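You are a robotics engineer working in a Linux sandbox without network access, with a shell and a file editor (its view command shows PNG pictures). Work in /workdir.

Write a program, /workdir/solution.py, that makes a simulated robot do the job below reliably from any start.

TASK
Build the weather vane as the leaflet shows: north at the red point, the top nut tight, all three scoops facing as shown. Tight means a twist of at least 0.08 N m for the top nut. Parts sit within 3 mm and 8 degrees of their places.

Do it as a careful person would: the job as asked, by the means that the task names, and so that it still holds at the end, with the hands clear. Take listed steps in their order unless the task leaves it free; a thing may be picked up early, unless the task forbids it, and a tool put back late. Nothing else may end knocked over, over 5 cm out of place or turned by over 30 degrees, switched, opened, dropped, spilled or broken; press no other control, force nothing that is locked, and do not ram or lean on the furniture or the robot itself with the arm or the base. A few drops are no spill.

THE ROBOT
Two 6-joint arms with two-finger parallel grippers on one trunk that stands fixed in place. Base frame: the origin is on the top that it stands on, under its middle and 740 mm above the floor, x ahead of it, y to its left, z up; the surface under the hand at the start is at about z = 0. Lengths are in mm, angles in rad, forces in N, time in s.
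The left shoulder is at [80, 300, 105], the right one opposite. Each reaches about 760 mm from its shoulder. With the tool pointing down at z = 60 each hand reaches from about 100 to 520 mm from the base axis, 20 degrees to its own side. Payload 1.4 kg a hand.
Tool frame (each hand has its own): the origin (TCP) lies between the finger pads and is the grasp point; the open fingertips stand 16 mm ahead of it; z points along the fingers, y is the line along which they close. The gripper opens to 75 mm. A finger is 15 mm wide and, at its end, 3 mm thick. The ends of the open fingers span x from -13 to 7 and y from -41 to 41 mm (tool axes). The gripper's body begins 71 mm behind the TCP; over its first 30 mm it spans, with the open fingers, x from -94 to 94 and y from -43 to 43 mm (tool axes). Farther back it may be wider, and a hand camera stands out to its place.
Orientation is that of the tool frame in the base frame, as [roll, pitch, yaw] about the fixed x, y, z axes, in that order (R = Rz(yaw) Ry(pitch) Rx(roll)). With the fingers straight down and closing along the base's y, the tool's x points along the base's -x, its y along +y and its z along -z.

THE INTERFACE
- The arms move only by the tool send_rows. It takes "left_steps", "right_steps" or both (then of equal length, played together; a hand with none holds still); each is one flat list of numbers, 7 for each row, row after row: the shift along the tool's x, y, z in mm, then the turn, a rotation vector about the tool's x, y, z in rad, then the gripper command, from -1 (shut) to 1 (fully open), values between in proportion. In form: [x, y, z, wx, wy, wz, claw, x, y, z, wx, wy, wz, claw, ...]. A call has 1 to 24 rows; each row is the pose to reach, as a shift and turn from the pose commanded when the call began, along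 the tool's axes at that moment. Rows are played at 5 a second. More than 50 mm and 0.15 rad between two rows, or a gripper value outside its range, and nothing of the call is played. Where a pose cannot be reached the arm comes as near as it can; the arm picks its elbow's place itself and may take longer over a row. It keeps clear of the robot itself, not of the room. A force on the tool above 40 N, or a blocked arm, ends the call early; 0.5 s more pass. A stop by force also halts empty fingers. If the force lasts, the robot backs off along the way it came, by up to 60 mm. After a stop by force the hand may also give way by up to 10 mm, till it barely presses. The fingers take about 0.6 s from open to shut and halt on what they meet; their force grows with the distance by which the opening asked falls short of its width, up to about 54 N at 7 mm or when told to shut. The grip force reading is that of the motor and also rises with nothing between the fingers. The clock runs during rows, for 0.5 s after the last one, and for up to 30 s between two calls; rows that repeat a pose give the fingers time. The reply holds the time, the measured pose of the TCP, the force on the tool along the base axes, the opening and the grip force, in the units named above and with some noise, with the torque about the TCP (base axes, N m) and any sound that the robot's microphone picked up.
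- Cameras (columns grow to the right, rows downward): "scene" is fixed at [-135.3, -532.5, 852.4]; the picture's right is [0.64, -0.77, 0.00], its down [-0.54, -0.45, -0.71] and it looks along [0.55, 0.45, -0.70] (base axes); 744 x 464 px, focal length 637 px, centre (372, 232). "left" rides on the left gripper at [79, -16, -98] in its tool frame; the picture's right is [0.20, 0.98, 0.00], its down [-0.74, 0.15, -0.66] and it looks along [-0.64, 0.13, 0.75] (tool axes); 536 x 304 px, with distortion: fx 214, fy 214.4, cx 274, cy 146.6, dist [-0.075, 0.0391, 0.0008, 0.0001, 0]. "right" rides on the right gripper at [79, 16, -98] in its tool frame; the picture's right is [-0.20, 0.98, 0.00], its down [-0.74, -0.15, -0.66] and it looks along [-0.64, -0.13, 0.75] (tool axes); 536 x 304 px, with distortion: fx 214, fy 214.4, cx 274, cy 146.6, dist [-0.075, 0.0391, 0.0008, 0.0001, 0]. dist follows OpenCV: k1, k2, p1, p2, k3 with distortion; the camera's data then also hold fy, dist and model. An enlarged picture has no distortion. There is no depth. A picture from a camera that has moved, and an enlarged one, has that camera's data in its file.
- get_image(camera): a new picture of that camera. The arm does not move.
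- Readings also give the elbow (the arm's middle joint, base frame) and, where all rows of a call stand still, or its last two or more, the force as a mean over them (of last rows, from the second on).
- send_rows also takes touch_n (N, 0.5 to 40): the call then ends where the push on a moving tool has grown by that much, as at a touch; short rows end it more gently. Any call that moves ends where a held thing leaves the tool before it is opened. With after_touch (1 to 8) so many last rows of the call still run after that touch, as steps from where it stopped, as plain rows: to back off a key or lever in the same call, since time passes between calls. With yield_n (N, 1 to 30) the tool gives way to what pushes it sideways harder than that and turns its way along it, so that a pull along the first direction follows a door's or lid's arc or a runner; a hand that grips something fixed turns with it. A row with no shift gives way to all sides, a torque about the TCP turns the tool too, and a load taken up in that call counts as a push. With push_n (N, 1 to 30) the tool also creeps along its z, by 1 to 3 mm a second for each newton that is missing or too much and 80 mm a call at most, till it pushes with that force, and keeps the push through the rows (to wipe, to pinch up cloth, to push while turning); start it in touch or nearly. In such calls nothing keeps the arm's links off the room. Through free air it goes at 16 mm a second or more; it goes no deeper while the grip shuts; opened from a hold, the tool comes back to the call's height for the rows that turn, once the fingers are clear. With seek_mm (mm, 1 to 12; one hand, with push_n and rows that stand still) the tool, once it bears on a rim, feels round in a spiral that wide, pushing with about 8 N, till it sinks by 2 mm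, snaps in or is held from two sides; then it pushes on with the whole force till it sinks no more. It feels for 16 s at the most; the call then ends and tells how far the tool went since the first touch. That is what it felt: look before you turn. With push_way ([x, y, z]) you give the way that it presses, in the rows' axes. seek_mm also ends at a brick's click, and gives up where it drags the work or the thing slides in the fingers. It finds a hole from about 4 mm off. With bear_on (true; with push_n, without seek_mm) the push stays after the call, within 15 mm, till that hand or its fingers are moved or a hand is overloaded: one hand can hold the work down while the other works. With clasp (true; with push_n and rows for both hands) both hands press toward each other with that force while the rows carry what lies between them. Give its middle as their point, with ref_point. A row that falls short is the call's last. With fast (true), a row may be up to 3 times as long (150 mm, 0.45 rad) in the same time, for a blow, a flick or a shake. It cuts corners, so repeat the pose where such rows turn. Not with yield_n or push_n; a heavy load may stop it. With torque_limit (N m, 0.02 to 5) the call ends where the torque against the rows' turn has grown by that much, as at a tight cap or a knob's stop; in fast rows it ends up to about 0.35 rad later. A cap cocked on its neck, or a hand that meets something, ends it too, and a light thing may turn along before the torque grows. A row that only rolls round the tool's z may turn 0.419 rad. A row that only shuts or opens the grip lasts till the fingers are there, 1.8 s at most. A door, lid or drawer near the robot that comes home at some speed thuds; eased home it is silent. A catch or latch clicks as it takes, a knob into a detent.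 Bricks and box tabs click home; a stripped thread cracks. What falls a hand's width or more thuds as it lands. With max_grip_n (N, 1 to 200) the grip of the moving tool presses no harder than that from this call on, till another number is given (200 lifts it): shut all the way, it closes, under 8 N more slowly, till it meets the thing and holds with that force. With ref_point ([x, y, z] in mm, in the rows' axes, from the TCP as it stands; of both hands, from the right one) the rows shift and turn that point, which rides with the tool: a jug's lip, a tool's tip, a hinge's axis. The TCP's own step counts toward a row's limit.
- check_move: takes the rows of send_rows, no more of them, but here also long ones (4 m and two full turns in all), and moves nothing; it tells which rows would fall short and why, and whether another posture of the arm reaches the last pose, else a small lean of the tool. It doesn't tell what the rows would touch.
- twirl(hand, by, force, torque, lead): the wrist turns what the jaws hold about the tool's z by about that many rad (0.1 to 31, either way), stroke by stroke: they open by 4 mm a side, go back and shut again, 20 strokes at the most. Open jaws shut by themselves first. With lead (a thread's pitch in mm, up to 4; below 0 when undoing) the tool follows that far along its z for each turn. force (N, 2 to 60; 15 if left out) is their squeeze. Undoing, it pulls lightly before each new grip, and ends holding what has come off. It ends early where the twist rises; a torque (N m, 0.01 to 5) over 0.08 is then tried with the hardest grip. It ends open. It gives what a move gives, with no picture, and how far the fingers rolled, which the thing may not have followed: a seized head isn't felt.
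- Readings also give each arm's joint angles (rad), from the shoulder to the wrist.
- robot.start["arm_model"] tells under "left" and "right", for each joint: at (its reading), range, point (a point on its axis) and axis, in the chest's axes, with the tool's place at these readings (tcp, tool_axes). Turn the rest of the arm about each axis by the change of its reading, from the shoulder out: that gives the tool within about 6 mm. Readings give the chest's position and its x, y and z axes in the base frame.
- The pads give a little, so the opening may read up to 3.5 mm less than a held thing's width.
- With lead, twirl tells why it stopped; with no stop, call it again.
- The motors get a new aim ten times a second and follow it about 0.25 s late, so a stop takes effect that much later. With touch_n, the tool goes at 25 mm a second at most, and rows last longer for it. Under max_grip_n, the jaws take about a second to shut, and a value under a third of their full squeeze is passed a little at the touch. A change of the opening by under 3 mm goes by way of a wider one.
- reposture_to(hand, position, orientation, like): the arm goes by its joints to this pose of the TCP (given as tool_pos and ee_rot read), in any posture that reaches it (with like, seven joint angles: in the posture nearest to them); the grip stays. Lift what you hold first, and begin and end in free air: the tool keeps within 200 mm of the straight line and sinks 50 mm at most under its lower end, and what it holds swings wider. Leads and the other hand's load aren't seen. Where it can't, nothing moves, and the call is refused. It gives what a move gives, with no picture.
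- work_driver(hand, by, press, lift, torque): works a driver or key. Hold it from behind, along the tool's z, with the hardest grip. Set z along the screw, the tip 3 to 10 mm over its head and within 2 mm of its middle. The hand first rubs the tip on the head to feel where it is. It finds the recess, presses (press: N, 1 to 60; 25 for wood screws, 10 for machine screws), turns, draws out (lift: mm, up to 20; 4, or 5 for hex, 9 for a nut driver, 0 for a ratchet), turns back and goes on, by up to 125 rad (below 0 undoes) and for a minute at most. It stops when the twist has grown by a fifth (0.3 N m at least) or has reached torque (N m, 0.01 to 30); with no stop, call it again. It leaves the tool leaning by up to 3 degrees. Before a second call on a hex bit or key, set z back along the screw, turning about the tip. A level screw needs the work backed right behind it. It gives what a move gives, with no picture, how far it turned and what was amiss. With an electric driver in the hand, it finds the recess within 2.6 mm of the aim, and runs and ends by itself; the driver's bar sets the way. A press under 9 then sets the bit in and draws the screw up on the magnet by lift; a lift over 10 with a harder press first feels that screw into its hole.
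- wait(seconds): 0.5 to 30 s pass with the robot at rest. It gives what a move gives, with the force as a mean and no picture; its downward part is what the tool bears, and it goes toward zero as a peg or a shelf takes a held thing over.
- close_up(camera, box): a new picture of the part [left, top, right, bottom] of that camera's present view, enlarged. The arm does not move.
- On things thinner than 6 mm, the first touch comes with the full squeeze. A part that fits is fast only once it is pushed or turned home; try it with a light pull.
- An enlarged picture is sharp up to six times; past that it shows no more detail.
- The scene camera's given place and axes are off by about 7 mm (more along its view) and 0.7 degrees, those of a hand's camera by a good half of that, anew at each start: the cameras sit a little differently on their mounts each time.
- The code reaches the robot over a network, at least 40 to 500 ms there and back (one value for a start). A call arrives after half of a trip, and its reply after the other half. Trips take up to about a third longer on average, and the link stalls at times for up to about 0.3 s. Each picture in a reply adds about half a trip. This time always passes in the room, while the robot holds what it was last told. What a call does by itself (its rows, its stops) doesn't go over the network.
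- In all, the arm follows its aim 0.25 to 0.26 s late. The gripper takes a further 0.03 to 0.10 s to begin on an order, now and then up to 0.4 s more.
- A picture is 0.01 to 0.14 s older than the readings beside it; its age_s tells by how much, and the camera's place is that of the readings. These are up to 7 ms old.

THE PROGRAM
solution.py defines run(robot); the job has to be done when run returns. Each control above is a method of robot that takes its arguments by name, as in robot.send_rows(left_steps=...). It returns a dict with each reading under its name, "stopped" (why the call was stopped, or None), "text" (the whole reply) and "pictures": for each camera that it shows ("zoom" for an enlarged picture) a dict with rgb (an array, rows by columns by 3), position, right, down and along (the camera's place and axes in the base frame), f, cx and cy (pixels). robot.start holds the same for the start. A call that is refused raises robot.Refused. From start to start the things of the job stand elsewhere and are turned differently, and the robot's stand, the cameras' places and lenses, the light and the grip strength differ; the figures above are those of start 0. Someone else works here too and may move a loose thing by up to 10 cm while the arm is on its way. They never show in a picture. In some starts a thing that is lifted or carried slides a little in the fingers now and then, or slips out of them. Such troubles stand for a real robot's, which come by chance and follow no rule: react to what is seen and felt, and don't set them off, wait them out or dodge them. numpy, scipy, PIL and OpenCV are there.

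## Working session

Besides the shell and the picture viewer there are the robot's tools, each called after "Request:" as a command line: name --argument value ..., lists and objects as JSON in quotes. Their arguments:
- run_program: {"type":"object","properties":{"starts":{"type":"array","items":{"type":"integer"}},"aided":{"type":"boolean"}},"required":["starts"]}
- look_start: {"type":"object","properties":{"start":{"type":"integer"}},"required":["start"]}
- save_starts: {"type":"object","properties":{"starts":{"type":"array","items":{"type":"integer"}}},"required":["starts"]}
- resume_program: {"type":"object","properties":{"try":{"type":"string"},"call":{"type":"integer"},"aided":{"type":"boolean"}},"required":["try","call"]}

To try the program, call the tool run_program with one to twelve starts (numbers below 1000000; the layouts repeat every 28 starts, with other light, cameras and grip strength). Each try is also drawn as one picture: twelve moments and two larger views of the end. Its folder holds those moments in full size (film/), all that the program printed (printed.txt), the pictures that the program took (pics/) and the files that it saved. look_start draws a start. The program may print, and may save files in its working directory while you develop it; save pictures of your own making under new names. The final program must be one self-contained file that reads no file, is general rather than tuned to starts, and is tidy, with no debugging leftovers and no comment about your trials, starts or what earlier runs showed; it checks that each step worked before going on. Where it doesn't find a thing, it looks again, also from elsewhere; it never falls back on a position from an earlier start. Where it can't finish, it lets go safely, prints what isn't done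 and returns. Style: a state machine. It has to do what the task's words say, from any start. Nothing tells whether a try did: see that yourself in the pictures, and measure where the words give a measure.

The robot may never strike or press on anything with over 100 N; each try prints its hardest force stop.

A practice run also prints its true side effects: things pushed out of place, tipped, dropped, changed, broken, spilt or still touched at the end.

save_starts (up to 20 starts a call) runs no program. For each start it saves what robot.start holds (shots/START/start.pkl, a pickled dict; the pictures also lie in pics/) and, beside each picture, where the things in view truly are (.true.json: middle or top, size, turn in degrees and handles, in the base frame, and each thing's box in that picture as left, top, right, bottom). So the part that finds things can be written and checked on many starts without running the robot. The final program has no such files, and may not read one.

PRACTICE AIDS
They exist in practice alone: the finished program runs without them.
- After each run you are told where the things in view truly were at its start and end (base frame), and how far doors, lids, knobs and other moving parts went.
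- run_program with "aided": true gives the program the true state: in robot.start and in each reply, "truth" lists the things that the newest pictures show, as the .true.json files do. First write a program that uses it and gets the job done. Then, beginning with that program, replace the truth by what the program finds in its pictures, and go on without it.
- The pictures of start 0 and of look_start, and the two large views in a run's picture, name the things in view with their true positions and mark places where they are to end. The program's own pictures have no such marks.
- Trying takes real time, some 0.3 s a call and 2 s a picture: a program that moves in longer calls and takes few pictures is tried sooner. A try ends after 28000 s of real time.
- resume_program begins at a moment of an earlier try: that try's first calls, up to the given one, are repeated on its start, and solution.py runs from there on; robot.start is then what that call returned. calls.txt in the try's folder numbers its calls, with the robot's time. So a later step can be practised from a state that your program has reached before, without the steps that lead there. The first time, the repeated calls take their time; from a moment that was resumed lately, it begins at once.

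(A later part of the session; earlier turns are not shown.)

```bash
cd /workdir; cat src/d_fit.py src/e_kin.py
```

```text
# ---------------------------------------------------------------- pictures and fitting

def behind_balls(balls, eye, points):
    """Which points cannot be seen from eye for the balls (x, y, z, radius)."""
    rays, centres = points - eye, balls[:, :3] - eye
    length = np.linalg.norm(rays, axis=1)
    rays = rays / length[:, None]
    middle = unit(rays.mean(0))
    distance = np.linalg.norm(centres, axis=1)
    cone = np.arccos(min(1, (rays @ middle).min())) + np.arcsin(np.minimum(balls[:, 3] / distance, 1))
    near = (centres @ middle > distance * np.cos(np.minimum(cone, np.pi))) & (distance > balls[:, 3])
    along = rays @ centres[near].T
    inside = distance[near] ** 2 - along ** 2 < balls[near, 3] ** 2
    return np.any(inside & (along > 0) & (along < length[:, None]), 1)


UNSEEN = 0.15


class View:
    """A picture without distortion, the pose of its camera, and what may block the sight."""

    def __init__(self, picture):
        rgb = np.ascontiguousarray(picture['rgb'], np.uint8)
        self.f, self.centre = float(picture['f']), np.array([picture['cx'], picture['cy']], float) - 0.5
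        if 'dist' in picture:
            given = np.array([[self.f, 0, self.centre[0]], [0, picture['fy'], self.centre[1]], [0, 0, 1]])
            ideal = np.array([[self.f, 0, self.centre[0]], [0, self.f, self.centre[1]], [0, 0, 1]])
            rgb = cv2.undistort(rgb, given, np.asarray(picture['dist'], float), None, ideal)
        self.rgb = rgb
        self.size = np.array(rgb.shape[1::-1])
        self.log = np.log(cv2.GaussianBlur(rgb.astype(np.float32), (0, 0), 0.7) + 14)
        axes = np.c_[picture['right'], picture['down'], picture['along']]
        self.pose = pose(picture['position'], Rotation.from_matrix(axes).as_matrix())
        self.blockers, self.balls = [], np.zeros((0, 4))
        self.known, self.layers = np.zeros(rgb.shape[:2], bool), {}

    @property
    def eye(self):
        return self.pose[:3, 3]

    def project(self, points):
        local = apply(inv(self.pose), points)
        return local[..., :2] / np.maximum(local[..., 2:], 1e-3) * self.f + self.centre

    def rays(self, pixels):
        flat = (np.asarray(pixels, float) - self.centre) / self.f
        return unit(np.concatenate([flat, np.ones_like(flat[..., :1])], -1)) @ self.pose[:3, :3].T

    def on_level(self, pixels, z):
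        rays = self.rays(pixels)
        return self.eye + rays * (z - self.eye[2]) / np.minimum(rays[..., 2:], -1e-3)

    def sees(self, points, border=3):
        pixels = self.project(points)
        seen = np.all((pixels > border) & (pixels < self.size - 1 - border), 1)
        seen &= (points - self.eye) @ self.pose[:3, 2] > 20
        for shape, T, margin in self.blockers:
            if seen.any():
                back = inv(T)
                seen[seen] = ~shape.hides(apply(back, self.eye), apply(back, points[seen]), margin)
        if seen.any():
            seen[seen] = ~behind_balls(self.balls, self.eye, points[seen])
        return seen

    def sample(self, image, pixels):
        pixels = pixels.astype(np.float32)
        return cv2.remap(image, pixels[..., 0], pixels[..., 1], cv2.INTER_LINEAR, borderMode=cv2.BORDER_REPLICATE)

    def edges(self, shrink, tone, sector):
        """How clearly the shrunk picture shows an edge of this tone that faces this way, from 0 to 1."""
        if shrink not in self.layers:
            def shrunk(image):
                return cv2.resize(image, None, fx=shrink, fy=shrink, interpolation=cv2.INTER_AREA)

            small = cv2.GaussianBlur(shrunk(self.log), (0, 0), 0.8)
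            slopes = [cv2.Sobel(small, cv2.CV_32F, *d, scale=0.25) for d in ((1, 0), (0, 1))]
            self.layers[shrink] = (*slopes, shrunk(self.known.astype(np.float32)) > 0.3)
        if (shrink, tone, sector) not in self.layers:
            (gx, gy, known), angle = self.layers[shrink], sector * np.pi / 8
            fall, across = -(gx * np.cos(angle) + gy * np.sin(angle)), gy * np.cos(angle) - gx * np.sin(angle)
            size = np.maximum(fall @ CONTRASTS[tone], 0) if tone else np.sqrt(np.mean(fall ** 2, 2))
            size = size ** 2 / (size ** 2 + 0.05 ** 2 + 2 * np.mean(across ** 2, 2))
            self.layers[shrink, tone, sector] = np.where(known, UNSEEN, size).astype(np.float32)
        return self.layers[shrink, tone, sector]


class Trace:
    """The visible edges of a shape in one view, with the picture's edges across each of them."""

    def __init__(self, shape, T, view, reach, most=260, whole=False):
        eye = apply(inv(T), view.eye)
        index, toned = shape.outline(eye)
        keep = view.sees(apply(T, shape.points[index])) | whole
        index, toned, self.share = index[keep], toned[keep], keep.sum() / max(len(keep), 1)
        lifted = shape.points[index] + 0.05 * shape.outward[index]
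        keep = ~shape.hides(eye, lifted + 0.3 * unit(eye - lifted), -0.02)
        index, toned = index[keep], toned[keep]
        points = apply(T, shape.points[index])
        pixels = view.project(points)
        along = view.project(points + shape.along[index] @ T[:3, :3].T) - pixels
        total = np.cumsum(np.linalg.norm(along, axis=1))
        self.view, self.count = view, 0
        if len(index) < 4 or total[-1] < 12:
            return
        marks = np.linspace(0, total[-1], int(min(most, total[-1] / 2.5)) + 1)[:-1] + 1
        pick = np.unique(np.searchsorted(total, marks))
        index, toned, points, pixels, along = index[pick], toned[pick], points[pick], pixels[pick], unit(along[pick])
        beside = shape.points[index] + 0.5 * shape.outward[index]
        toned &= (shape.sharp[index] == 2) | ~shape.hides(eye, beside + 200 * unit(beside - eye))
        normal = along[:, ::-1] * [1, -1]
        out = view.project(points + 0.2 * shape.outward[index] @ T[:3, :3].T) - pixels
        normal *= np.where(np.sum(normal * out, 1) < 0, -1, 1)[:, None]
        self.count, self.index, self.local = len(index), index, shape.points[index]
        self.pixels, self.normal = pixels, normal
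        self.weight = np.where(toned, 1.0, 0.5)
        self.scale = view.f / np.median((points - view.eye) @ view.pose[:3, 2])
        self.tones = np.where(toned, shape.tone[index], 0)
        self.swelling = (toned & (shape.sharp[index] != 2)) * self.scale
        if reach:
            self.search(along, self.tones, int(np.clip(reach * self.scale, 4, 70)))

    def search(self, along, tones, reach):
        steps = np.arange(-reach - 2, reach + 3)
        line = self.pixels[:, None] + steps[:, None] * self.normal[:, None]
        profile = sum(self.view.sample(self.view.log, line + k * along[:, None]) for k in (-1.5, 0, 1.5)) / 3
        fall = profile[:, :-2] - profile[:, 2:]
        plain = np.sqrt(np.mean(fall ** 2, 2))
        signed = np.einsum('nkc,nc->nk', fall, CONTRASTS[tones])
        edge = np.where(tones[:, None] > 0, np.maximum(signed, 0), plain)
        left, middle, right = edge[:, :-2], edge[:, 1:-1], edge[:, 2:]
        peak = np.where((middle > left) & (middle >= right), middle, 0)
        best = np.argsort(-peak, 1)[:, :5]
        left, middle, right, peak = (np.take_along_axis(a, best, 1) for a in (left, middle, right, peak))
        self.offsets = best - reach + np.clip(0.5 * (left - right) / np.minimum(left - 2 * middle + right, -1e-6), -1, 1)
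        floor = 0.03 + 1.5 * np.median(plain)
        self.strength = peak ** 2 / (peak ** 2 + floor ** 2) * (peak / (peak[:, :1] + 1e-6)) ** 0.3

    def residuals(self, T, swell, blur):
        """Misfit of each sample in pixels, its weight, and its change with a nudge of T and with swell."""
        view = self.view
        points = apply(T, self.local)
        local = apply(inv(view.pose), points)
        flat = local[:, :2] / local[:, 2:]
        moved = np.sum((flat * view.f + view.centre - self.pixels) * self.normal, 1) + swell * self.swelling
        gaps = self.offsets - moved[:, None]
        likely = self.strength * np.exp(-0.5 * (gaps / blur) ** 2)
        best = likely.argmax(1)[:, None]
        pull = np.c_[self.normal, -np.sum(self.normal * flat, 1)] * (view.f / local[:, 2:]) @ view.pose[:3, :3].T
        return (np.take_along_axis(gaps, best, 1)[:, 0], likely.max(1) * self.weight,
                np.c_[pull, np.cross(points - T[:3, 3], pull), self.swelling])


class Fit:
    """A fitted pose and how well it is known.

    score tells how far the pictures bear out its edges, least the same for the edges that run in
    the worst direction, and share how much of it is in sight.
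    """

    def __init__(self, T, score=0.0, info=np.zeros((6, 6)), share=0.0, least=0.0):
        self.pose, self.score, self.info, self.share, self.least = T, score, info, share, least


def fit(shape, start, views, prior, reaches=(6, 3, 1.5), most=260, anchor=None):
    """Moves a shape from start until its edges lie on those in the views.

    prior is the information that holds it to anchor (start, if none is given); reaches are the
    distances in mm over which edges are sought, round by round. Sheen and blur make an outline
    look a little wider or narrower than it is, so this swell is fitted too.
    """
    T, anchor, swell = start, start if anchor is None else anchor, 0.0
    held = np.pad(prior, (0, 1)) + np.diag([0] * 6 + [0.22 ** -2])
    for reach in reaches:
        traces = [t for t in (Trace(shape, T, view, reach, most) for view in views) if t.count]
        if not traces:
            return Fit(start)
        for share in (0.6, 0.45, 0.3, 0.2):
            info, pull = np.zeros((7, 7)), np.zeros(7)
            for trace in traces:
                blur = max(share * reach * trace.scale, 1.0)
                gap, weight, change = trace.residuals(T, swell, blur)
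                weight = weight / (blur ** 2 * max(1, trace.count / 40))
                info += (change.T * weight) @ change
                pull += change.T @ (weight * gap)
            step = np.linalg.solve(info + held, pull - held @ np.r_[difference(T, anchor), swell])
            T, swell = nudged(T, step[:6]), np.clip(swell + step[6], -0.6, 0.6)
    support = np.concatenate([t.residuals(T, swell, max(1.0, 0.3 * t.scale))[1] for t in traces])
    weight = np.concatenate([t.weight for t in traces])
    facing = (np.vstack([t.normal for t in traces]) @ ring(1, 0, 16)[:8, :2].T) ** 4
    info = info[:6, :6] - np.outer(info[6, :6], info[6, :6]) / (info + held)[6, 6]
    return Fit(T, support.sum() / weight.sum(), info, max(t.share for t in traces),
               np.min(support @ facing / (weight @ facing + 0.5)))


def best_fit(shape, starts, views, prior, anchor=None, tries=24, good=0.7, reaches=(4, 2.5, 1.5, 1)):
    """The best fit from the starts, shaken until it is good, as edges are easily mistaken for their neighbours."""
    anchor, random = starts[0] if anchor is None else anchor, np.random.default_rng(1)

    def merit(found):
        step = difference(found.pose, anchor)
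        return found.score - 0.002 * step @ prior @ step

    best = max((fit(shape, start, views, prior, reaches, anchor=anchor) for start in starts), key=merit)
    for _ in range(tries):
        if best.score > good:
            break
        spread = np.linalg.cholesky(np.linalg.inv(prior + best.info * random.choice([3e-4, 2e-3])))
        start = nudged(best.pose, 1.3 * spread @ random.normal(size=6))
        best = max(best, fit(shape, start, views, prior, reaches, anchor=anchor), key=merit)
    return best


def slide(shape, starts, view, reach, keep=3, grain=1.2, level=False):
    """Slides each starting pose across the view, or level with the table, up to reach mm; returns the best few."""
    depth = (np.mean([apply(T, shape.middle) for T in starts], 0) - view.eye) @ view.pose[:3, 2]
    if depth < 30:
        return []
    shrink = min(1.0, 1.25 ** round(np.log(depth / view.f / grain) / np.log(1.25)))
    lens = np.diag([view.f * shrink, view.f * shrink, 1])
    lens[:2, 2] = (view.centre + 0.5) * shrink - 0.5
    lens = lens @ view.pose[:3, :3].T
    steps, span, found = grain * (np.eye(3) if level else view.pose[:3, :3])[:, :2], int(np.ceil(reach / grain)), []
    for T in starts:
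        trace = Trace(shape, T, view, None, 130, level)
        if trace.count < 8:
            continue
        warps = np.tile(np.c_[lens @ steps, Z], (trace.count, 1, 1))
        warps[:, :, 2] = (apply(T, trace.local) - steps @ [span, span] - view.eye) @ lens.T
        sectors = np.round(np.arctan2(trace.normal[:, 1], trace.normal[:, 0]) * 8 / np.pi).astype(int)
        total = np.zeros((2 * span + 1,) * 2, np.float32)
        for warp, sector, tone, weight in zip(warps, sectors, trace.tones, trace.weight):
            edges = cv2.warpPerspective(view.edges(shrink, tone, sector % (16 if tone else 8)), warp, total.shape,
                                        flags=cv2.WARP_INVERSE_MAP | cv2.INTER_NEAREST, borderValue=UNSEEN)
            cv2.scaleAdd(edges, weight, total, total)
        v, u = np.unravel_index(total.argmax(), total.shape)
        found.append(Fit(shifted(T, steps @ [u - span, v - span]), float(total.max()) / (trace.weight.sum() + 6)))
    return sorted(found, key=lambda f: -f.score)[:keep]

# ---------------------------------------------------------------- the arms' build

UPPER_ARM, FOREARM, WRIST, HAND = 264.0, np.array([245.0, 0, 60]), 74.0, np.array([44.0, 0, 166.3])
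DOWN = np.diag([-1.0, 1, -1])
# Joints as used here: heading, shoulder, elbow, wrist pitch, wrist yaw, roll.
LOWEST = np.array([-2.58, -1.535, 0.035, -1.535, -1.535, -2.059])
HIGHEST = np.array([2.58, 2.059, 3.054, 1.535, 1.535, 2.059])
REACH_LOW, REACH_HIGH = np.r_[-2.0, -0.75, LOWEST[2:] + 0.06], np.r_[2.0, HIGHEST[1:] - 0.06]


def about(axis, angles):
    """Rotation matrices about the x, y or z axis (0, 1 or 2), one for each angle."""
    out = np.zeros(np.shape(angles) + (3, 3))
    i, k = (axis + 1) % 3, (axis + 2) % 3
    out[..., axis, axis] = 1
    out[..., i, i] = out[..., k, k] = np.cos(angles)
    out[..., k, i] = np.sin(angles)
    out[..., i, k] = -out[..., k, i]
    return out


def chain(side, q):
    """Shoulder, elbow, wrist, the wrist's rotation and the tool's pose for joint angles q (..., 6)."""
    q = np.moveaxis(np.asarray(q, float), -1, 0)
    R = about(2, q[0])
    shoulder = np.array([60, 300 * side, 105]) + 20 * R[..., 0]
    R = R @ about(1, q[1])
    elbow = shoulder + UPPER_ARM * R[..., 2]
    R = R @ about(1, q[2] - np.pi / 2)
    wrist = elbow + R @ FOREARM
    cuff = R @ about(1, q[3] - np.pi / 2)
    R = cuff @ about(0, q[4]) @ about(2, q[5]) @ DOWN
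    tool = np.zeros(R.shape[:-2] + (4, 4))
    tool[..., :3, :3], tool[..., :3, 3], tool[..., 3, 3] = R, wrist - WRIST * cuff[..., 2] + R @ HAND, 1
    return shoulder, elbow, wrist, cuff, tool


def forward(side, q):
    return chain(side, q)[4]


def inverse(side, T):
    """Joint angles for tool poses T (..., 4, 4); nan where the arm is too short."""
    R = T[..., :3, :3]
    reach = T[..., :3, 3] - R @ HAND - [60, 300 * side, 105]
    heading = np.arctan2(reach[..., 1], reach[..., 0])
    R = about(2, -heading) @ R @ DOWN
    pitch = np.arctan2(R[..., 0, 2], R[..., 2, 2])
    yaw = -np.arcsin(np.clip(R[..., 1, 2], -1, 1))
    roll = np.arctan2(R[..., 1, 0], R[..., 1, 1])
    out = np.hypot(reach[..., 0], reach[..., 1]) - 20 + WRIST * np.sin(pitch)
    up = reach[..., 2] + WRIST * np.cos(pitch)
    span = np.hypot(out, up)
    cosine = (UPPER_ARM ** 2 + span ** 2 - FOREARM @ FOREARM) / (2 * UPPER_ARM * span)
    shoulder = np.arctan2(out, up) - np.arccos(np.where(np.abs(cosine) < 1, cosine, np.nan))
    fore = np.arctan2(FOREARM[2], FOREARM[0]) - np.arctan2(up - UPPER_ARM * np.cos(shoulder),
                                                           out - UPPER_ARM * np.sin(shoulder))
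    return np.stack([heading, shoulder, fore - shoulder + np.pi / 2, pitch - fore + np.pi / 2, yaw, roll], -1)


def slack(q):
    """How far the joints are from their ends, at the least."""
    return np.nan_to_num(np.minimum(q - LOWEST, HIGHEST - q).min(-1), nan=-1)


def comfort(q):
    """How far the joints are inside the range that is planned with."""
    return np.nan_to_num(np.minimum(q - REACH_LOW, REACH_HIGH - q).min(-1), nan=-1)


def leaning(position, heading, lean):
    """A tool pose whose fingers point down, leant forward along heading, and close across it."""
    return pose(position, rot(Z * heading) @ rot(-Y * lean) @ DOWN)


def sag(side, q):
    """How far the weight of the links bends each joint beyond its reading."""
    shoulder, elbow, wrist, cuff, tool = chain(side, q)
    axes, position = tool[..., :3, :3], tool[..., :3, 3]
    knuckle = position - axes @ HAND
    weights = [(1.3, (shoulder + elbow) / 2), (1.0, (elbow + wrist) / 2), (0.45, wrist + cuff @ [30, 0, -59]),
               (0.4, knuckle), (0.7, position + axes @ [-35, 0, -90])]
    joints = [(shoulder, cuff[..., 1], 0.06), (elbow, cuff[..., 1], 0.17), (wrist, cuff[..., 1], 0.13),
              (knuckle, cuff[..., 0], 0.75), (knuckle, -axes[..., 2], 0.1)]
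    bends = [np.zeros(np.shape(q)[:-1])]
    for i, (point, axis, give) in enumerate(joints):
        moment = sum(mass * (centre - point) for mass, centre in weights[i:])
        bends.append(give * DEG * 0.00981 * (moment[..., 0] * axis[..., 1] - moment[..., 1] * axis[..., 0]))
    return np.stack(bends, -1)


def finger_shape(opening):
    """The two fingers as the hand's camera sees them."""
    tip = np.array([[7, 0, 16], [7, 1.25, 16], [-4.5, 0, 16], [-4.5, 2.25, 16], [-18.2, 0, 3],
                    [8.8, 0, -25], [6.8, 8.5, -25], [-33.2, 0, -25], [-33.2, 8, -25]])
    root = np.array([[6.3, 0.1, 3], [-17.7, 0.1, 2.5], [16.8, 1.5, -56], [7.3, 24, -56], [-63.2, 1.5, -56],
                     [-63.2, 22.5, -56]])
    return Shape([((part + [0, opening / 2, 0]) * [1, way, 1], 'dark') for part in (tip, root) for way in (1, -1)],
                 crease=np.pi)


def finger_balls():
    """Balls (x, y, z, radius) that fill one finger whose pad lies in the plane y = 0."""
    balls = []
    for z in (14.5, 12, 9, 5.5, 1.5, -3, -8, -14, -21, -29, -38, -48, -58):
        back = np.interp(z, [-58, -40, -20, 3, 16], [-90, -50, -31, -17, -5])
        radius = np.interp(z, [-58, -20, 0, 16], [13.5, 6, 2.8, 1.6])
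        count = int(np.ceil((8 - back - 2 * radius) / (1.4 * radius + 1))) + 1
        balls += [(x, radius, z, radius) for x in np.linspace(back + radius, 8 - radius, count)]
    return np.array(balls)


FINGER_BALLS = finger_balls()
BODY_BALLS = np.array([(x, y, -80, 12) for x in np.linspace(-84, -4, 6) for y in np.linspace(-33, 33, 5)]
                      + [(-44, 0, z, 32) for z in (-105, -130, -155, -180)] + [(-82, 0, -100, 18)]
                      + [(x, 0, -112 + x / 7, 10) for x in (-5, 10, 25, 40, 55)])


def finger_pair(opening):
    finger = FINGER_BALLS + [0, opening / 2, 0, 0]
    return np.vstack([finger, finger * [1, -1, 1, 1]])


def hand_balls(side, opening):
    return np.vstack([finger_pair(opening), BODY_BALLS, [(83, -16 * side, -104, 19)]])


def placed(balls, T):
    return np.c_[apply(T, balls[:, :3]), balls[:, 3]]
```

```bash
cd /workdir; cat src/f_arm.py src/g_room.py
```

```text
# ---------------------------------------------------------------- moving an arm

class Setback(Exception):
    """A step went wrong; the job may go on after a new look."""


# Spreads of an arm's errors: six joint zeros, the pose of its foot and the pose of its camera.
SPREADS = np.r_[np.array([0.4, 0.5, 1.5, 2, 2, 2.5]) * DEG, 6, 4, 2.5, np.array([0.2, 0.4, 0.2]) * DEG,
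                3, 3, 3, np.array([0.2, 0.3, 0.2]) * DEG]
USUAL_ERRORS = np.r_[np.zeros(10), -0.85 * DEG, np.zeros(7)]
JOINT_SPRINGS = np.array([80, 80, 80, 10, 10, 10]) * 1000.0


class Link:
    """The robot and its latest readings, which both arms share."""

    def __init__(self, robot):
        self.robot = robot
        self.note(robot.start)

    def note(self, reply):
        self.readings = reply
        self.poses = {name: pose(reply[f'{name}_tool_pos'],
                                 Rotation.from_euler('xyz', reply[f'{name}_ee_rot']).as_matrix())
                      for name in ('left', 'right')}


class Arm:
    """One arm. Joint angles are as read; poses are true ones unless they are called read."""

    def __init__(self, link, name):
        self.link, self.name, self.side = link, name, 1 if name == 'left' else -1
        self.aim, self.opening = self.read_pose(), 75.0
        picture = link.robot.start['pictures'][name]
        view = View(picture)
        self.mount, self.lens = inv(self.aim) @ view.pose, (view.f, view.centre + 0.5, view.size)
        self.errors, self.sightings, self.fingers = USUAL_ERRORS.copy(), [], None
        self.held, self.grip = None, np.eye(4)

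    def reading(self, what):
        return self.link.readings[f'{self.name}_{what}']

    def read_pose(self):
        return self.link.poses[self.name]

    @property
    def q(self):
        return inverse(self.side, self.read_pose())

    @property
    def tool(self):
        return self.tool_at(self.q)

    @property
    def aimed(self):
        """Where the tool would be if it had followed its command."""
        return self.tool_at(inverse(self.side, self.aim))

    @property
    def empty(self):
        return self.reading('grip_width') < 1.2

    def foot(self, errors):
        return shifted(turned_about(np.eye(4), np.array([60, 300 * self.side, 60]), errors[9:12]), errors[6:9])

    def tool_at(self, q, errors=None):
        errors = self.errors if errors is None else errors
        return self.foot(errors) @ forward(self.side, q + errors[:6] + sag(self.side, q))

    def camera(self, errors=None):
        """The camera's pose in the tool's frame."""
        errors = self.errors if errors is None else errors
        return nudged(self.mount, errors[12:])

    def joints(self, T):
        q = inverse(self.side, inv(self.foot(self.errors)) @ T) - self.errors[:6]
        return q - sag(self.side, q)

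    def load(self, opening=None):
        """Balls round the hand and round what it holds, in the tool's frame."""
        balls = hand_balls(self.side, self.reading('grip_width') if opening is None else opening)
        return np.vstack([balls, placed(self.held.shape.filling, self.grip)]) if self.held else balls

    def balls(self, q, load):
        """Centres (n, balls, 3) and radii of the load's balls and then of the links', for joint angles (n, 6)."""
        q = np.atleast_2d(q)
        shoulder, elbow, wrist, cuff, tool = chain(self.side, q + self.errors[:6] + sag(self.side, q))
        links = [wrist + cuff @ [x, 0, -WRIST] for x in (70, 40)]
        links += [wrist + t * (elbow - wrist) for t in (0, 0.2, 0.4, 0.6, 0.8)]
        links += [elbow + t * (shoulder - elbow) for t in (0, 0.2, 0.4, 0.6, 0.8)]
        riding = load[:, :3] @ tool[:, :3, :3].transpose(0, 2, 1) + tool[:, None, :3, 3]
        centres = apply(self.foot(self.errors), np.concatenate([riding, np.stack(links, 1)], 1))
        return centres, np.r_[load[:, 3], 38, 38, 45, 42, 42, 42, 50, 52, 45, 42, 42, 45]

    def body(self, q=None, load=None):
        """Balls (x, y, z, radius) round the whole arm, at one or more postures."""
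        centres, radii = self.balls(self.q if q is None else q, self.load() if load is None else load)
        return np.c_[centres.reshape(-1, 3), np.tile(radii, len(centres))]

    def play(self, read_poses, rest=0, **options):
        """Plays one row for each read pose. Returns why the robot stopped, if it did."""
        read_poses = list(read_poses) + [read_poses[-1]] * rest
        if not np.isfinite(read_poses).all():
            raise Setback(f'the {self.name} arm cannot reach that far')
        claw = float(np.clip(self.opening / 37.5 - 1, -1, 1))
        for first in range(0, len(read_poses), 24):
            chunk = read_poses[first:first + 24]
            steps = [inv(self.aim) @ T for T in chunk]
            rows = [float(value) for D in steps for value in (*D[:3, 3], *rotvec(D), claw)]
            reply = self.link.robot.send_rows(**{f'{self.name}_steps': rows}, **options)
            self.link.note(reply)
            self.aim = chunk[-1]
            if reply['stopped'] or 'push_n' in options or 'yield_n' in options:
                self.aim = self.read_pose()
                return reply['stopped']
            if 'out of reach' in reply['text']:
                self.aim = self.read_pose()
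                return 'out of reach'
        return None

    def rows(self, route, pace):
        """Read poses along a route of joint angles, eased at both ends, at most pace mm apart."""
        route = np.vstack([inverse(self.side, self.aim), route])
        fine = np.vstack([np.linspace(a, b, 12, endpoint=False) for a, b in zip(route, route[1:])] + [route[-1]])
        poses = forward(self.side, fine)
        shifts = np.linalg.norm(np.diff(poses[:, :3, 3], axis=0), axis=1)
        turns = Rotation.from_matrix(poses[1:, :3, :3] @ poses[:-1, :3, :3].transpose(0, 2, 1)).magnitude()
        clock = np.r_[0, np.cumsum(np.maximum(shifts / pace, turns / min(0.135, pace / 150)) + 1e-9)]
        speeds = np.r_[0.5, np.ones(int(np.ceil(clock[-1])) - 1), 0.5] if clock[-1] > 1 else np.ones(1)
        ticks = np.cumsum(speeds) / speeds.sum() * clock[-1]
        return list(forward(self.side, np.stack([np.interp(ticks, clock, column) for column in fine.T], -1)))

    def follow(self, route, pace=40, rest=0, **options):
        """Goes along a route of joint angles through free air."""
        stopped = self.play(self.rows(route, pace), rest, **options)
        miss = difference(self.aim, self.read_pose())
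        if stopped or norm(miss[:3]) > 20 or norm(miss[3:]) > 6 * DEG:
            self.aim = self.read_pose()
            raise Setback(f'the {self.name} arm was held up ({stopped})')

    def line(self, T):
        """Joint angles along the straight way to a pose."""
        start = self.aimed
        step = difference(T, start)
        count = int(max(norm(step[:3]) / 15, norm(step[3:]) / 0.08)) + 1
        route = self.joints(np.array([nudged(start, step * k / count) for k in range(1, count + 1)]))
        if slack(route).min() < 0:
            raise Setback(f'the {self.name} arm cannot reach that far')
        return route

    def glide(self, T, pace=15, rest=0):
        self.follow(self.line(T), pace, rest)

    def settle(self, T, within=0.8, tries=2):
        """Brings the tool to a pose close by, making up for the friction in the joints."""
        for _ in range(tries):
            miss = difference(T, self.tool)
            if norm(miss[:3]) < within and norm(miss[3:]) < within * DEG:
                break
            self.glide(nudged(self.aimed, 0.7 * miss), 6, 2)

    def pressing(self, T, point, force):
        """The read pose to command so that the tool, held at T by what it touches at point, pushes with force."""
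        q = self.joints(T)
        tools = forward(self.side, q + np.vstack([np.zeros(6), 1e-4 * np.eye(6)]))
        places = tools @ np.r_[apply(inv(T), point), 1]
        torques = (places[1:, :3] - places[0, :3]) @ force / 1e-4
        return forward(self.side, q + torques / JOINT_SPRINGS)

    def set_jaws(self, opening, rest=0, **options):
        self.opening = opening
        self.play([self.aim], rest, **options)

    def blind(self, local):
        """Which points, given in the camera's frame, are out of its picture or behind the open hand."""
        f, centre, size = self.lens
        pixels = local[..., :2] / np.maximum(local[..., 2:], 1) * f + centre
        mask = np.ones(size[::-1], np.uint8)
        mask[14:-40, 20:-20] = 0
        for *place, radius in placed(finger_pair(75), inv(self.camera())):
            spot = np.array(place[:2]) / place[2] * f + centre
            cv2.circle(mask, tuple(spot.astype(int)), int(radius / place[2] * f + 7), 1, -1)
        pixels = np.clip(np.nan_to_num(pixels), 0, size - 1).astype(int)
        return mask[pixels[..., 1], pixels[..., 0]] > 0

    def look(self, points=None, border=12):
        """A picture of the hand's camera, enlarged round the points if there are any."""
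        f, centre, size = self.lens
        if points is None:
            picture = self.link.robot.get_image(camera=self.name)['pictures'][self.name]
        else:
            local = apply(inv(self.tool @ self.camera()), points)
            flat = local[:, :2] / np.maximum(local[:, 2:], 20)
            square = np.minimum(np.sum(flat ** 2, 1, keepdims=True), 2)
            pixels = np.clip(flat * (1 - 0.075 * square + 0.039 * square ** 2) * f + centre, 0, size)
            low, high = pixels.min(0), pixels.max(0)
            half = np.clip(np.max(((high - low) / 2 + border) / size), 0.09, 0.5) * size
            middle = np.clip((low + high) / 2, half, size - half)
            frame = [int(round(value)) for value in (*(middle - half), *(middle + half))]
            picture = self.link.robot.close_up(camera=self.name, box=frame)['pictures']['zoom']
        view = View(picture)
        self.link.poses[self.name] = view.pose @ inv(self.mount)
        view.pose = self.tool @ self.camera()
        return view


# ---------------------------------------------------------------- the room and ways through it

class Thing:
    def __init__(self, kind, shape, T=None):
        self.kind, self.shape, self.pose = kind, shape, T
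        self.info, self.fitted, self.last = stiffness(3, 3 * DEG), False, None

    def moved(self, move):
        return Thing(self.kind, self.shape, move @ self.pose)

    def note(self, found):
        """Takes over a fit, allowing for the error in the camera's pose."""
        self.pose = found.pose
        self.info = np.linalg.inv(np.linalg.inv(found.info + stiffness(8, 0.3)) + np.linalg.inv(stiffness(1.8, 1.2 * DEG)))
        self.last = self.centre

    @property
    def centre(self):
        return apply(self.pose, self.shape.middle)

    @property
    def corners(self):
        return apply(self.pose, np.vstack(self.shape.corners))


class Cloud:
    """Balls (x, y, z, radius) as an obstacle."""

    def __init__(self, balls):
        sizes = np.ceil(2 * np.log2(np.maximum(balls[:, 3], 4)))
        self.groups = [(cKDTree(balls[sizes == size, :3]), balls[sizes == size, 3].max()) for size in np.unique(sizes)]
        self.low, self.high = (balls[:, :3] - balls[:, 3:]).min(0), (balls[:, :3] + balls[:, 3:]).max(0)

    def gap(self, points, within):
        gap = np.linalg.norm(np.maximum(np.maximum(self.low - points, points - self.high), 0), axis=-1)
        near = gap < within
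        if near.any():
            gap[near] = np.min([tree.query(points[near])[0] - radius for tree, radius in self.groups], 0)
        return gap


class Router:
    """Searches a way between two postures that keeps the wanted clearance and height, except close to its ends."""

    LEVERS = np.array([380, 400, 330, 220, 170, 110])

    def __init__(self, room, arm, goal, wanted):
        self.room, self.arm, self.wanted = room, arm, wanted
        self.load, self.obstacles = arm.load(), room.obstacles(arm)
        self.ends = np.array([inverse(arm.side, arm.aim), goal])
        self.at_ends = self.measures(self.ends) - [1.5, 3]

    def measures(self, q):
        centres, radii = self.arm.balls(q, self.load)
        gaps = self.room.clearance(self.arm, q, self.load, self.obstacles, self.wanted[0] + 2)
        return np.c_[gaps, (centres[..., 2] - radii).min(1)]

    def length(self, way):
        return np.linalg.norm(np.diff(way, axis=0) * self.LEVERS, axis=1).sum()

    def free(self, way):
        for spacing in (110, 18):
            q = np.vstack([np.linspace(a, b, int(self.length([a, b]) / spacing) + 2)[1:] for a, b in zip(way, way[1:])])
            away = np.linalg.norm((q[:, None] - self.ends) * self.LEVERS, axis=2)
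            needed = np.minimum((self.at_ends + away[..., None] * [0.08, 0.25]).min(1), self.wanted)
            if np.any(self.measures(q) < needed):
                return False
        return True

    @staticmethod
    def raised(q, by):
        return np.clip(q + by * np.array([0, -1, -0.3, 0.3, 0, 0]), REACH_LOW, REACH_HIGH)

    def search(self):
        """Tries plain arcs first, and then grows a tree of ways from either end."""
        (start, goal), random, rises = self.ends, self.room.random, (0.1, 0.25, 0.5, 0.8)
        arcs = [[start, goal]] + [[start, self.raised((start + goal) / 2, by), goal] for by in (0.1, 0.2, 0.35, 0.5, 0.7)]
        arcs += [[start, self.raised(start, a), self.raised(goal, b), goal] for a in rises for b in rises]
        for way in sorted(arcs, key=self.length):
            if self.free(way):
                return way
        trees = [[start]], [[goal]]
        for turn, spread in enumerate(np.linspace(0.1, 0.5, 300)):
            own, other = trees if turn % 2 else trees[::-1]
            branch = own[random.integers(len(own))]
            tip = self.raised(branch[-1] + random.normal(0, spread, 6) * [0.8, 0.6, 0.8, 0.8, 0.6, 0.6], random.uniform(0, spread))
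            if self.free([branch[-1], tip]):
                own.append(branch + [tip])
                for rest in sorted(other, key=lambda way: self.length([tip, way[-1]]))[:2]:
                    if self.free([tip, rest[-1]]):
                        way = own[-1] + rest[::-1]
                        return self.shortened(way if turn % 2 else way[::-1])
        return None

    def shortened(self, way):
        for i in range(len(way) - 2, 0, -1):
            if self.free([way[i - 1], way[i + 1]]):
                del way[i]
        return way


TRUNK = Block(box((-250, 55), 116, (0, 800)))
FEET = Block(*(box((-30, 112), (y - 104, y + 104), (0, 8)) for y in (-300, 300)))
BOARD = box((-135, 215), 900, (-BOARD_TOP, 0))
RACKS = Shape([(box((RACK_X - 10, RACK_X + 10), span, (0, RACK_TOP)), 'wood') for span in ((150, 420), (-395, -165))]
              + [(lathe([(4, 0), (4, 20)], 12) + peg, 'wood') for peg in ((-60, 160, 0), (30, 270, 0))])
TRAY = Block(box((-25, 95), (455, 580), (-11, 12)), box((-20, 88), (468, 565), (0, 58)))
LEAFLET_FRONT, LEAFLET_SPAN = 226.0, (-80.0, 475.0)
ARROW_SWEEP = Block(lathe([(91, 85), (91, 120)], 24))
HEADROOM = 82.0


class Room:
    """What stands where, and how far an arm keeps from it."""

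    def __init__(self, arms):
        self.arms, self.things, self.base = arms, [Thing(kind, SHAPES[kind]) for kind in ORDER], None
        self.fixtures = [Thing('trunk', TRUNK, np.eye(4))]
        self.random = np.random.default_rng(0)

    def set_base(self, T):
        """The racks, the leaflet and the ball's tray stand round the base on and by its board."""
        self.base = Thing('base', BASE, T)
        self.racks = Thing('racks', RACKS, T)
        self.board = Thing('board', Block(BOARD), T)
        self.leaflet = Thing('leaflet', None, T)
        self.fixtures = [self.fixtures[0], Thing('feet', FEET, np.eye(4)), self.base, self.racks, self.board,
                         Thing('tray', TRAY, T), self.leaflet]
        self.bound_leaflet()

    def bound_leaflet(self):
        """The leaflet stands somewhere behind the board, but it ends short of any part that lies beside it."""
        right, left = LEAFLET_SPAN
        for thing in self.things:
            corners = np.zeros((1, 3)) if thing.pose is None else apply(inv(self.leaflet.pose), thing.corners)
            if corners[:, 0].max() > LEAFLET_FRONT + 20 and corners[:, 1].max() < 30:
                right = max(right, corners[:, 1].max() + 15)
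        self.leaflet.shape = Block(np.vstack([box((LEAFLET_FRONT, 450), (right, left), (-11, -11)),
                                              box((LEAFLET_FRONT + 109, 450), (right, left), (270, 270))]))

    def floor(self, points):
        """Height of the compass disc, the board or the table under points."""
        local = apply(inv(self.board.pose), points)[..., :2]
        board = np.all((local > BOARD.min(0)[:2]) & (local < BOARD.max(0)[:2]), -1)
        disc = np.linalg.norm(points[..., :2] - self.base.pose[:2, 3], axis=-1) < 79
        return BOARD_TOP * board + DISC_TOP * disc

    def part(self, kind):
        return next(thing for thing in self.things if thing.kind == kind)

    def rotor(self):
        """The wheel and the scoops on it."""
        return [thing for thing in self.things if thing.fitted and thing.kind in ('wheel', 'scoop')]

    def about_mast(self, yaw):
        return self.base.pose @ spin(yaw) @ inv(self.base.pose)

    def other(self, arm):
        return self.arms[arm is self.arms[0]]

    def obstacles(self, arm=None, but=()):
        """All that stands about, and the second arm if the first is named."""
        held = [a.held for a in self.arms]
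        found = [t for t in self.fixtures + self.things if t.pose is not None and t not in held and t not in but]
        if self.part('arrow').fitted and self.part('arrow') not in but:
            found.append(Thing('sweep', ARROW_SWEEP, self.base.pose))
        return found + ([self.bulk(self.other(arm).body())] if arm else [])

    @staticmethod
    def bulk(balls):
        return Thing('arm', Cloud(balls + [0, 0, 0, 10]), np.eye(4))

    @staticmethod
    def gaps(centres, radii, obstacles, within=30):
        """Least distance from the obstacles and from the table of each set of balls."""
        gap = np.minimum((centres[..., 2] - radii).min(1), within)
        low, high = (centres - radii[:, None]).min((0, 1)), (centres + radii[:, None]).max((0, 1))
        for thing in obstacles:
            if isinstance(thing.shape, Block):
                outside = np.maximum(np.maximum(low - thing.centre, thing.centre - high), 0)
                if norm(outside) > norm(thing.shape.half) + within:
                    continue
            gap = np.minimum(gap, (thing.shape.gap(apply(inv(thing.pose), centres), radii + within) - radii).min(1))
        return gap

    def clearance(self, arm, q, load, obstacles, within=30):
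        """How far the arm, in each posture, keeps from the obstacles and its hand from its own links."""
        if not len(q):
            return np.zeros(0)
        centres, radii = arm.balls(q, load)
        hand, sizes = centres[:, :len(load):3], radii[:len(load):3]
        foot = np.maximum(np.linalg.norm(hand[..., :2] - [60, 300 * arm.side], axis=-1) - 62, hand[..., 2] - 165)
        upper = np.linalg.norm(hand[:, :, None] - centres[:, None, -5:], axis=-1).min(2) - 55
        return np.minimum(self.gaps(centres, radii, obstacles, within), (np.minimum(foot, upper) - sizes).min(1))

    def route(self, arm, goal):
        """Joint angles that take an arm to a posture, high above the loose things and clear of the rest; or None."""
        for wanted in ((16, HEADROOM), (10, 50), (5, 0)):
            route = Router(self, arm, goal, wanted).search()
            if route is not None:
                return np.array(route[1:])
        return None

    def travel(self, arm, goal, opening=None):
        """Takes an arm to a posture, with the jaws at an opening; the second arm makes way if it has to."""
        opening = arm.opening if opening is None else opening
        if opening < arm.opening:
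            arm.set_jaws(opening)
        route = self.route(arm, goal)
        if route is None and not self.is_parked(self.other(arm)):
            self.park(self.other(arm))
            route = self.route(arm, goal)
        if route is None:
            raise Setback(f'no free way for the {arm.name} arm')
        arm.follow(route, 30 if arm.held else 45, 2 * (opening == arm.opening))
        if opening > arm.opening:
            arm.set_jaws(opening)

    @staticmethod
    def parking(arm):
        return np.array([0.45 * arm.side, -0.35, 1.6, 1.1, 0, 0])

    def is_parked(self, arm):
        return np.abs(arm.q - self.parking(arm)).max() < 0.1

    def park(self, arm):
        route = self.route(arm, self.parking(arm))
        if route is None:
            raise Setback(f'no free way for the {arm.name} arm')
        arm.follow(route)

    def make_way(self, arm, postures, load):
        """Parks the second arm if it is near the postures that an arm is going to take."""
        other = self.other(arm)
        if self.gaps(*arm.balls(postures, load), [self.bulk(other.body())]).min() < 18 and not self.is_parked(other):
            self.park(other)

    def screen(self, view, but=()):
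        """Tells a view what may block its sight."""
        things = [t for t in self.obstacles(but=but) if isinstance(t.shape, Shape)]
        view.blockers = [(t.shape, t.pose, 0.5) for t in things]
        view.blockers += [(a.held.shape, a.tool @ a.grip, 0.5) for a in self.arms if a.held and a.held not in but]
        view.balls = np.vstack([a.body(load=hand_balls(a.side, a.reading('grip_width'))) for a in self.arms])
        view.balls = view.balls[np.linalg.norm(view.balls[:, :3] - view.eye, axis=1) > view.balls[:, 3] + 3]
        return view

    def viewpoint(self, arm, points, eyes, costs, busy=None, margin=20, taste=None, subject=()):
        """The posture that puts an arm's camera at the cheapest of the eyes from which the points are in sight.

        busy are the balls of the second arm where it is going to be; taste gives the cost of postures;
        the things of the subject do not count as hiding the points.
        """
        count, camera = len(eyes), arm.camera()
        aslant = np.c_[self.random.uniform(-0.6, 0.6, count), self.random.uniform(-0.45, -0.1, count), np.ones(count)]
        sight = unit(points.mean(0) - eyes)
        across = np.cross(Z, sight) + self.random.normal(0, 0.8, (count, 3))

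        def triad(first, second):
            third = unit(np.cross(first, second))
            return np.stack([first, np.cross(third, first), third], -1)

        tools = np.tile(np.eye(4), (count, 1, 1))
        tools[:, :3, :3] = triad(sight, across) @ triad(unit(aslant) @ camera[:3, :3].T, Y).transpose(0, 2, 1)
        tools[:, :3, 3] = eyes - tools[:, :3, :3] @ camera[:3, 3]
        q = arm.joints(tools)
        load = arm.load(75)
        good = comfort(q) > 0.02
        lowest = (tools[:, 2, :3] @ load[::4, :3].T - load[::4, 3]).min(1) + tools[:, 2, 3]
        if any(thing.pose is None for thing in self.things):
            good &= lowest > HEADROOM + 10
        costs = costs + np.maximum(HEADROOM + 10 - lowest, 0) / 80
        q, tools, eyes = q[good], tools[good], eyes[good]
        blind = arm.blind((points - eyes[:, None]) @ (tools[:, :3, :3] @ camera[:3, :3]))
        plain = costs[good] + 0.12 * np.linalg.norm(q - arm.q, axis=1) + (taste(q) if taste else 0)
        order = np.argsort(plain + 4 * blind.mean(1))
        busy = self.other(arm).body() if busy is None else busy
        obstacles = self.obstacles() + [self.bulk(busy)]
        solid = [t for t in self.obstacles(but=subject) if isinstance(t.shape, Shape)]
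        best, best_cost, tried = None, np.inf, 0
        for first in range(0, min(len(order), 1200), 30):
            batch = order[first:first + 30]
            if tried > 80 or plain[batch[0]] + 4 * blind[batch[0]].mean() > best_cost:
                break
            batch = batch[self.clearance(arm, q[batch], load[-45:], obstacles, margin + 1) > margin]
            for i in batch[self.clearance(arm, q[batch], load, obstacles, margin + 1) > margin]:
                hidden, tried = blind[i] | behind_balls(busy, eyes[i], points), tried + 1
                for thing in solid:
                    back = inv(thing.pose)
                    hidden |= thing.shape.hides(apply(back, eyes[i]), apply(back, points), -0.5)
                if plain[i] + 4 * hidden.mean() < best_cost:
                    best, best_cost = q[i], plain[i] + 4 * hidden.mean()
        return best

    def visit(self, arm, *wishes, **more):
        """Takes an arm, with open fingers, to a viewpoint. Returns whether there is one."""
        q = self.viewpoint(arm, *wishes, **more)
        if q is not None:
            self.travel(arm, q, 75)
        return q is not None

    def around(self, point, distances, elevations, count=6000):
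        """Eyes round a point, with their bearings, their elevations and their distances."""
        bearing = self.random.uniform(-np.pi, np.pi, count)
        elevation, distance = self.random.uniform(*elevations, count), self.random.uniform(*distances, count)
        ways = np.c_[np.cos(bearing) * np.cos(elevation), np.sin(bearing) * np.cos(elevation), np.sin(elevation)]
        return point + ways * distance[:, None], bearing, elevation, distance
```

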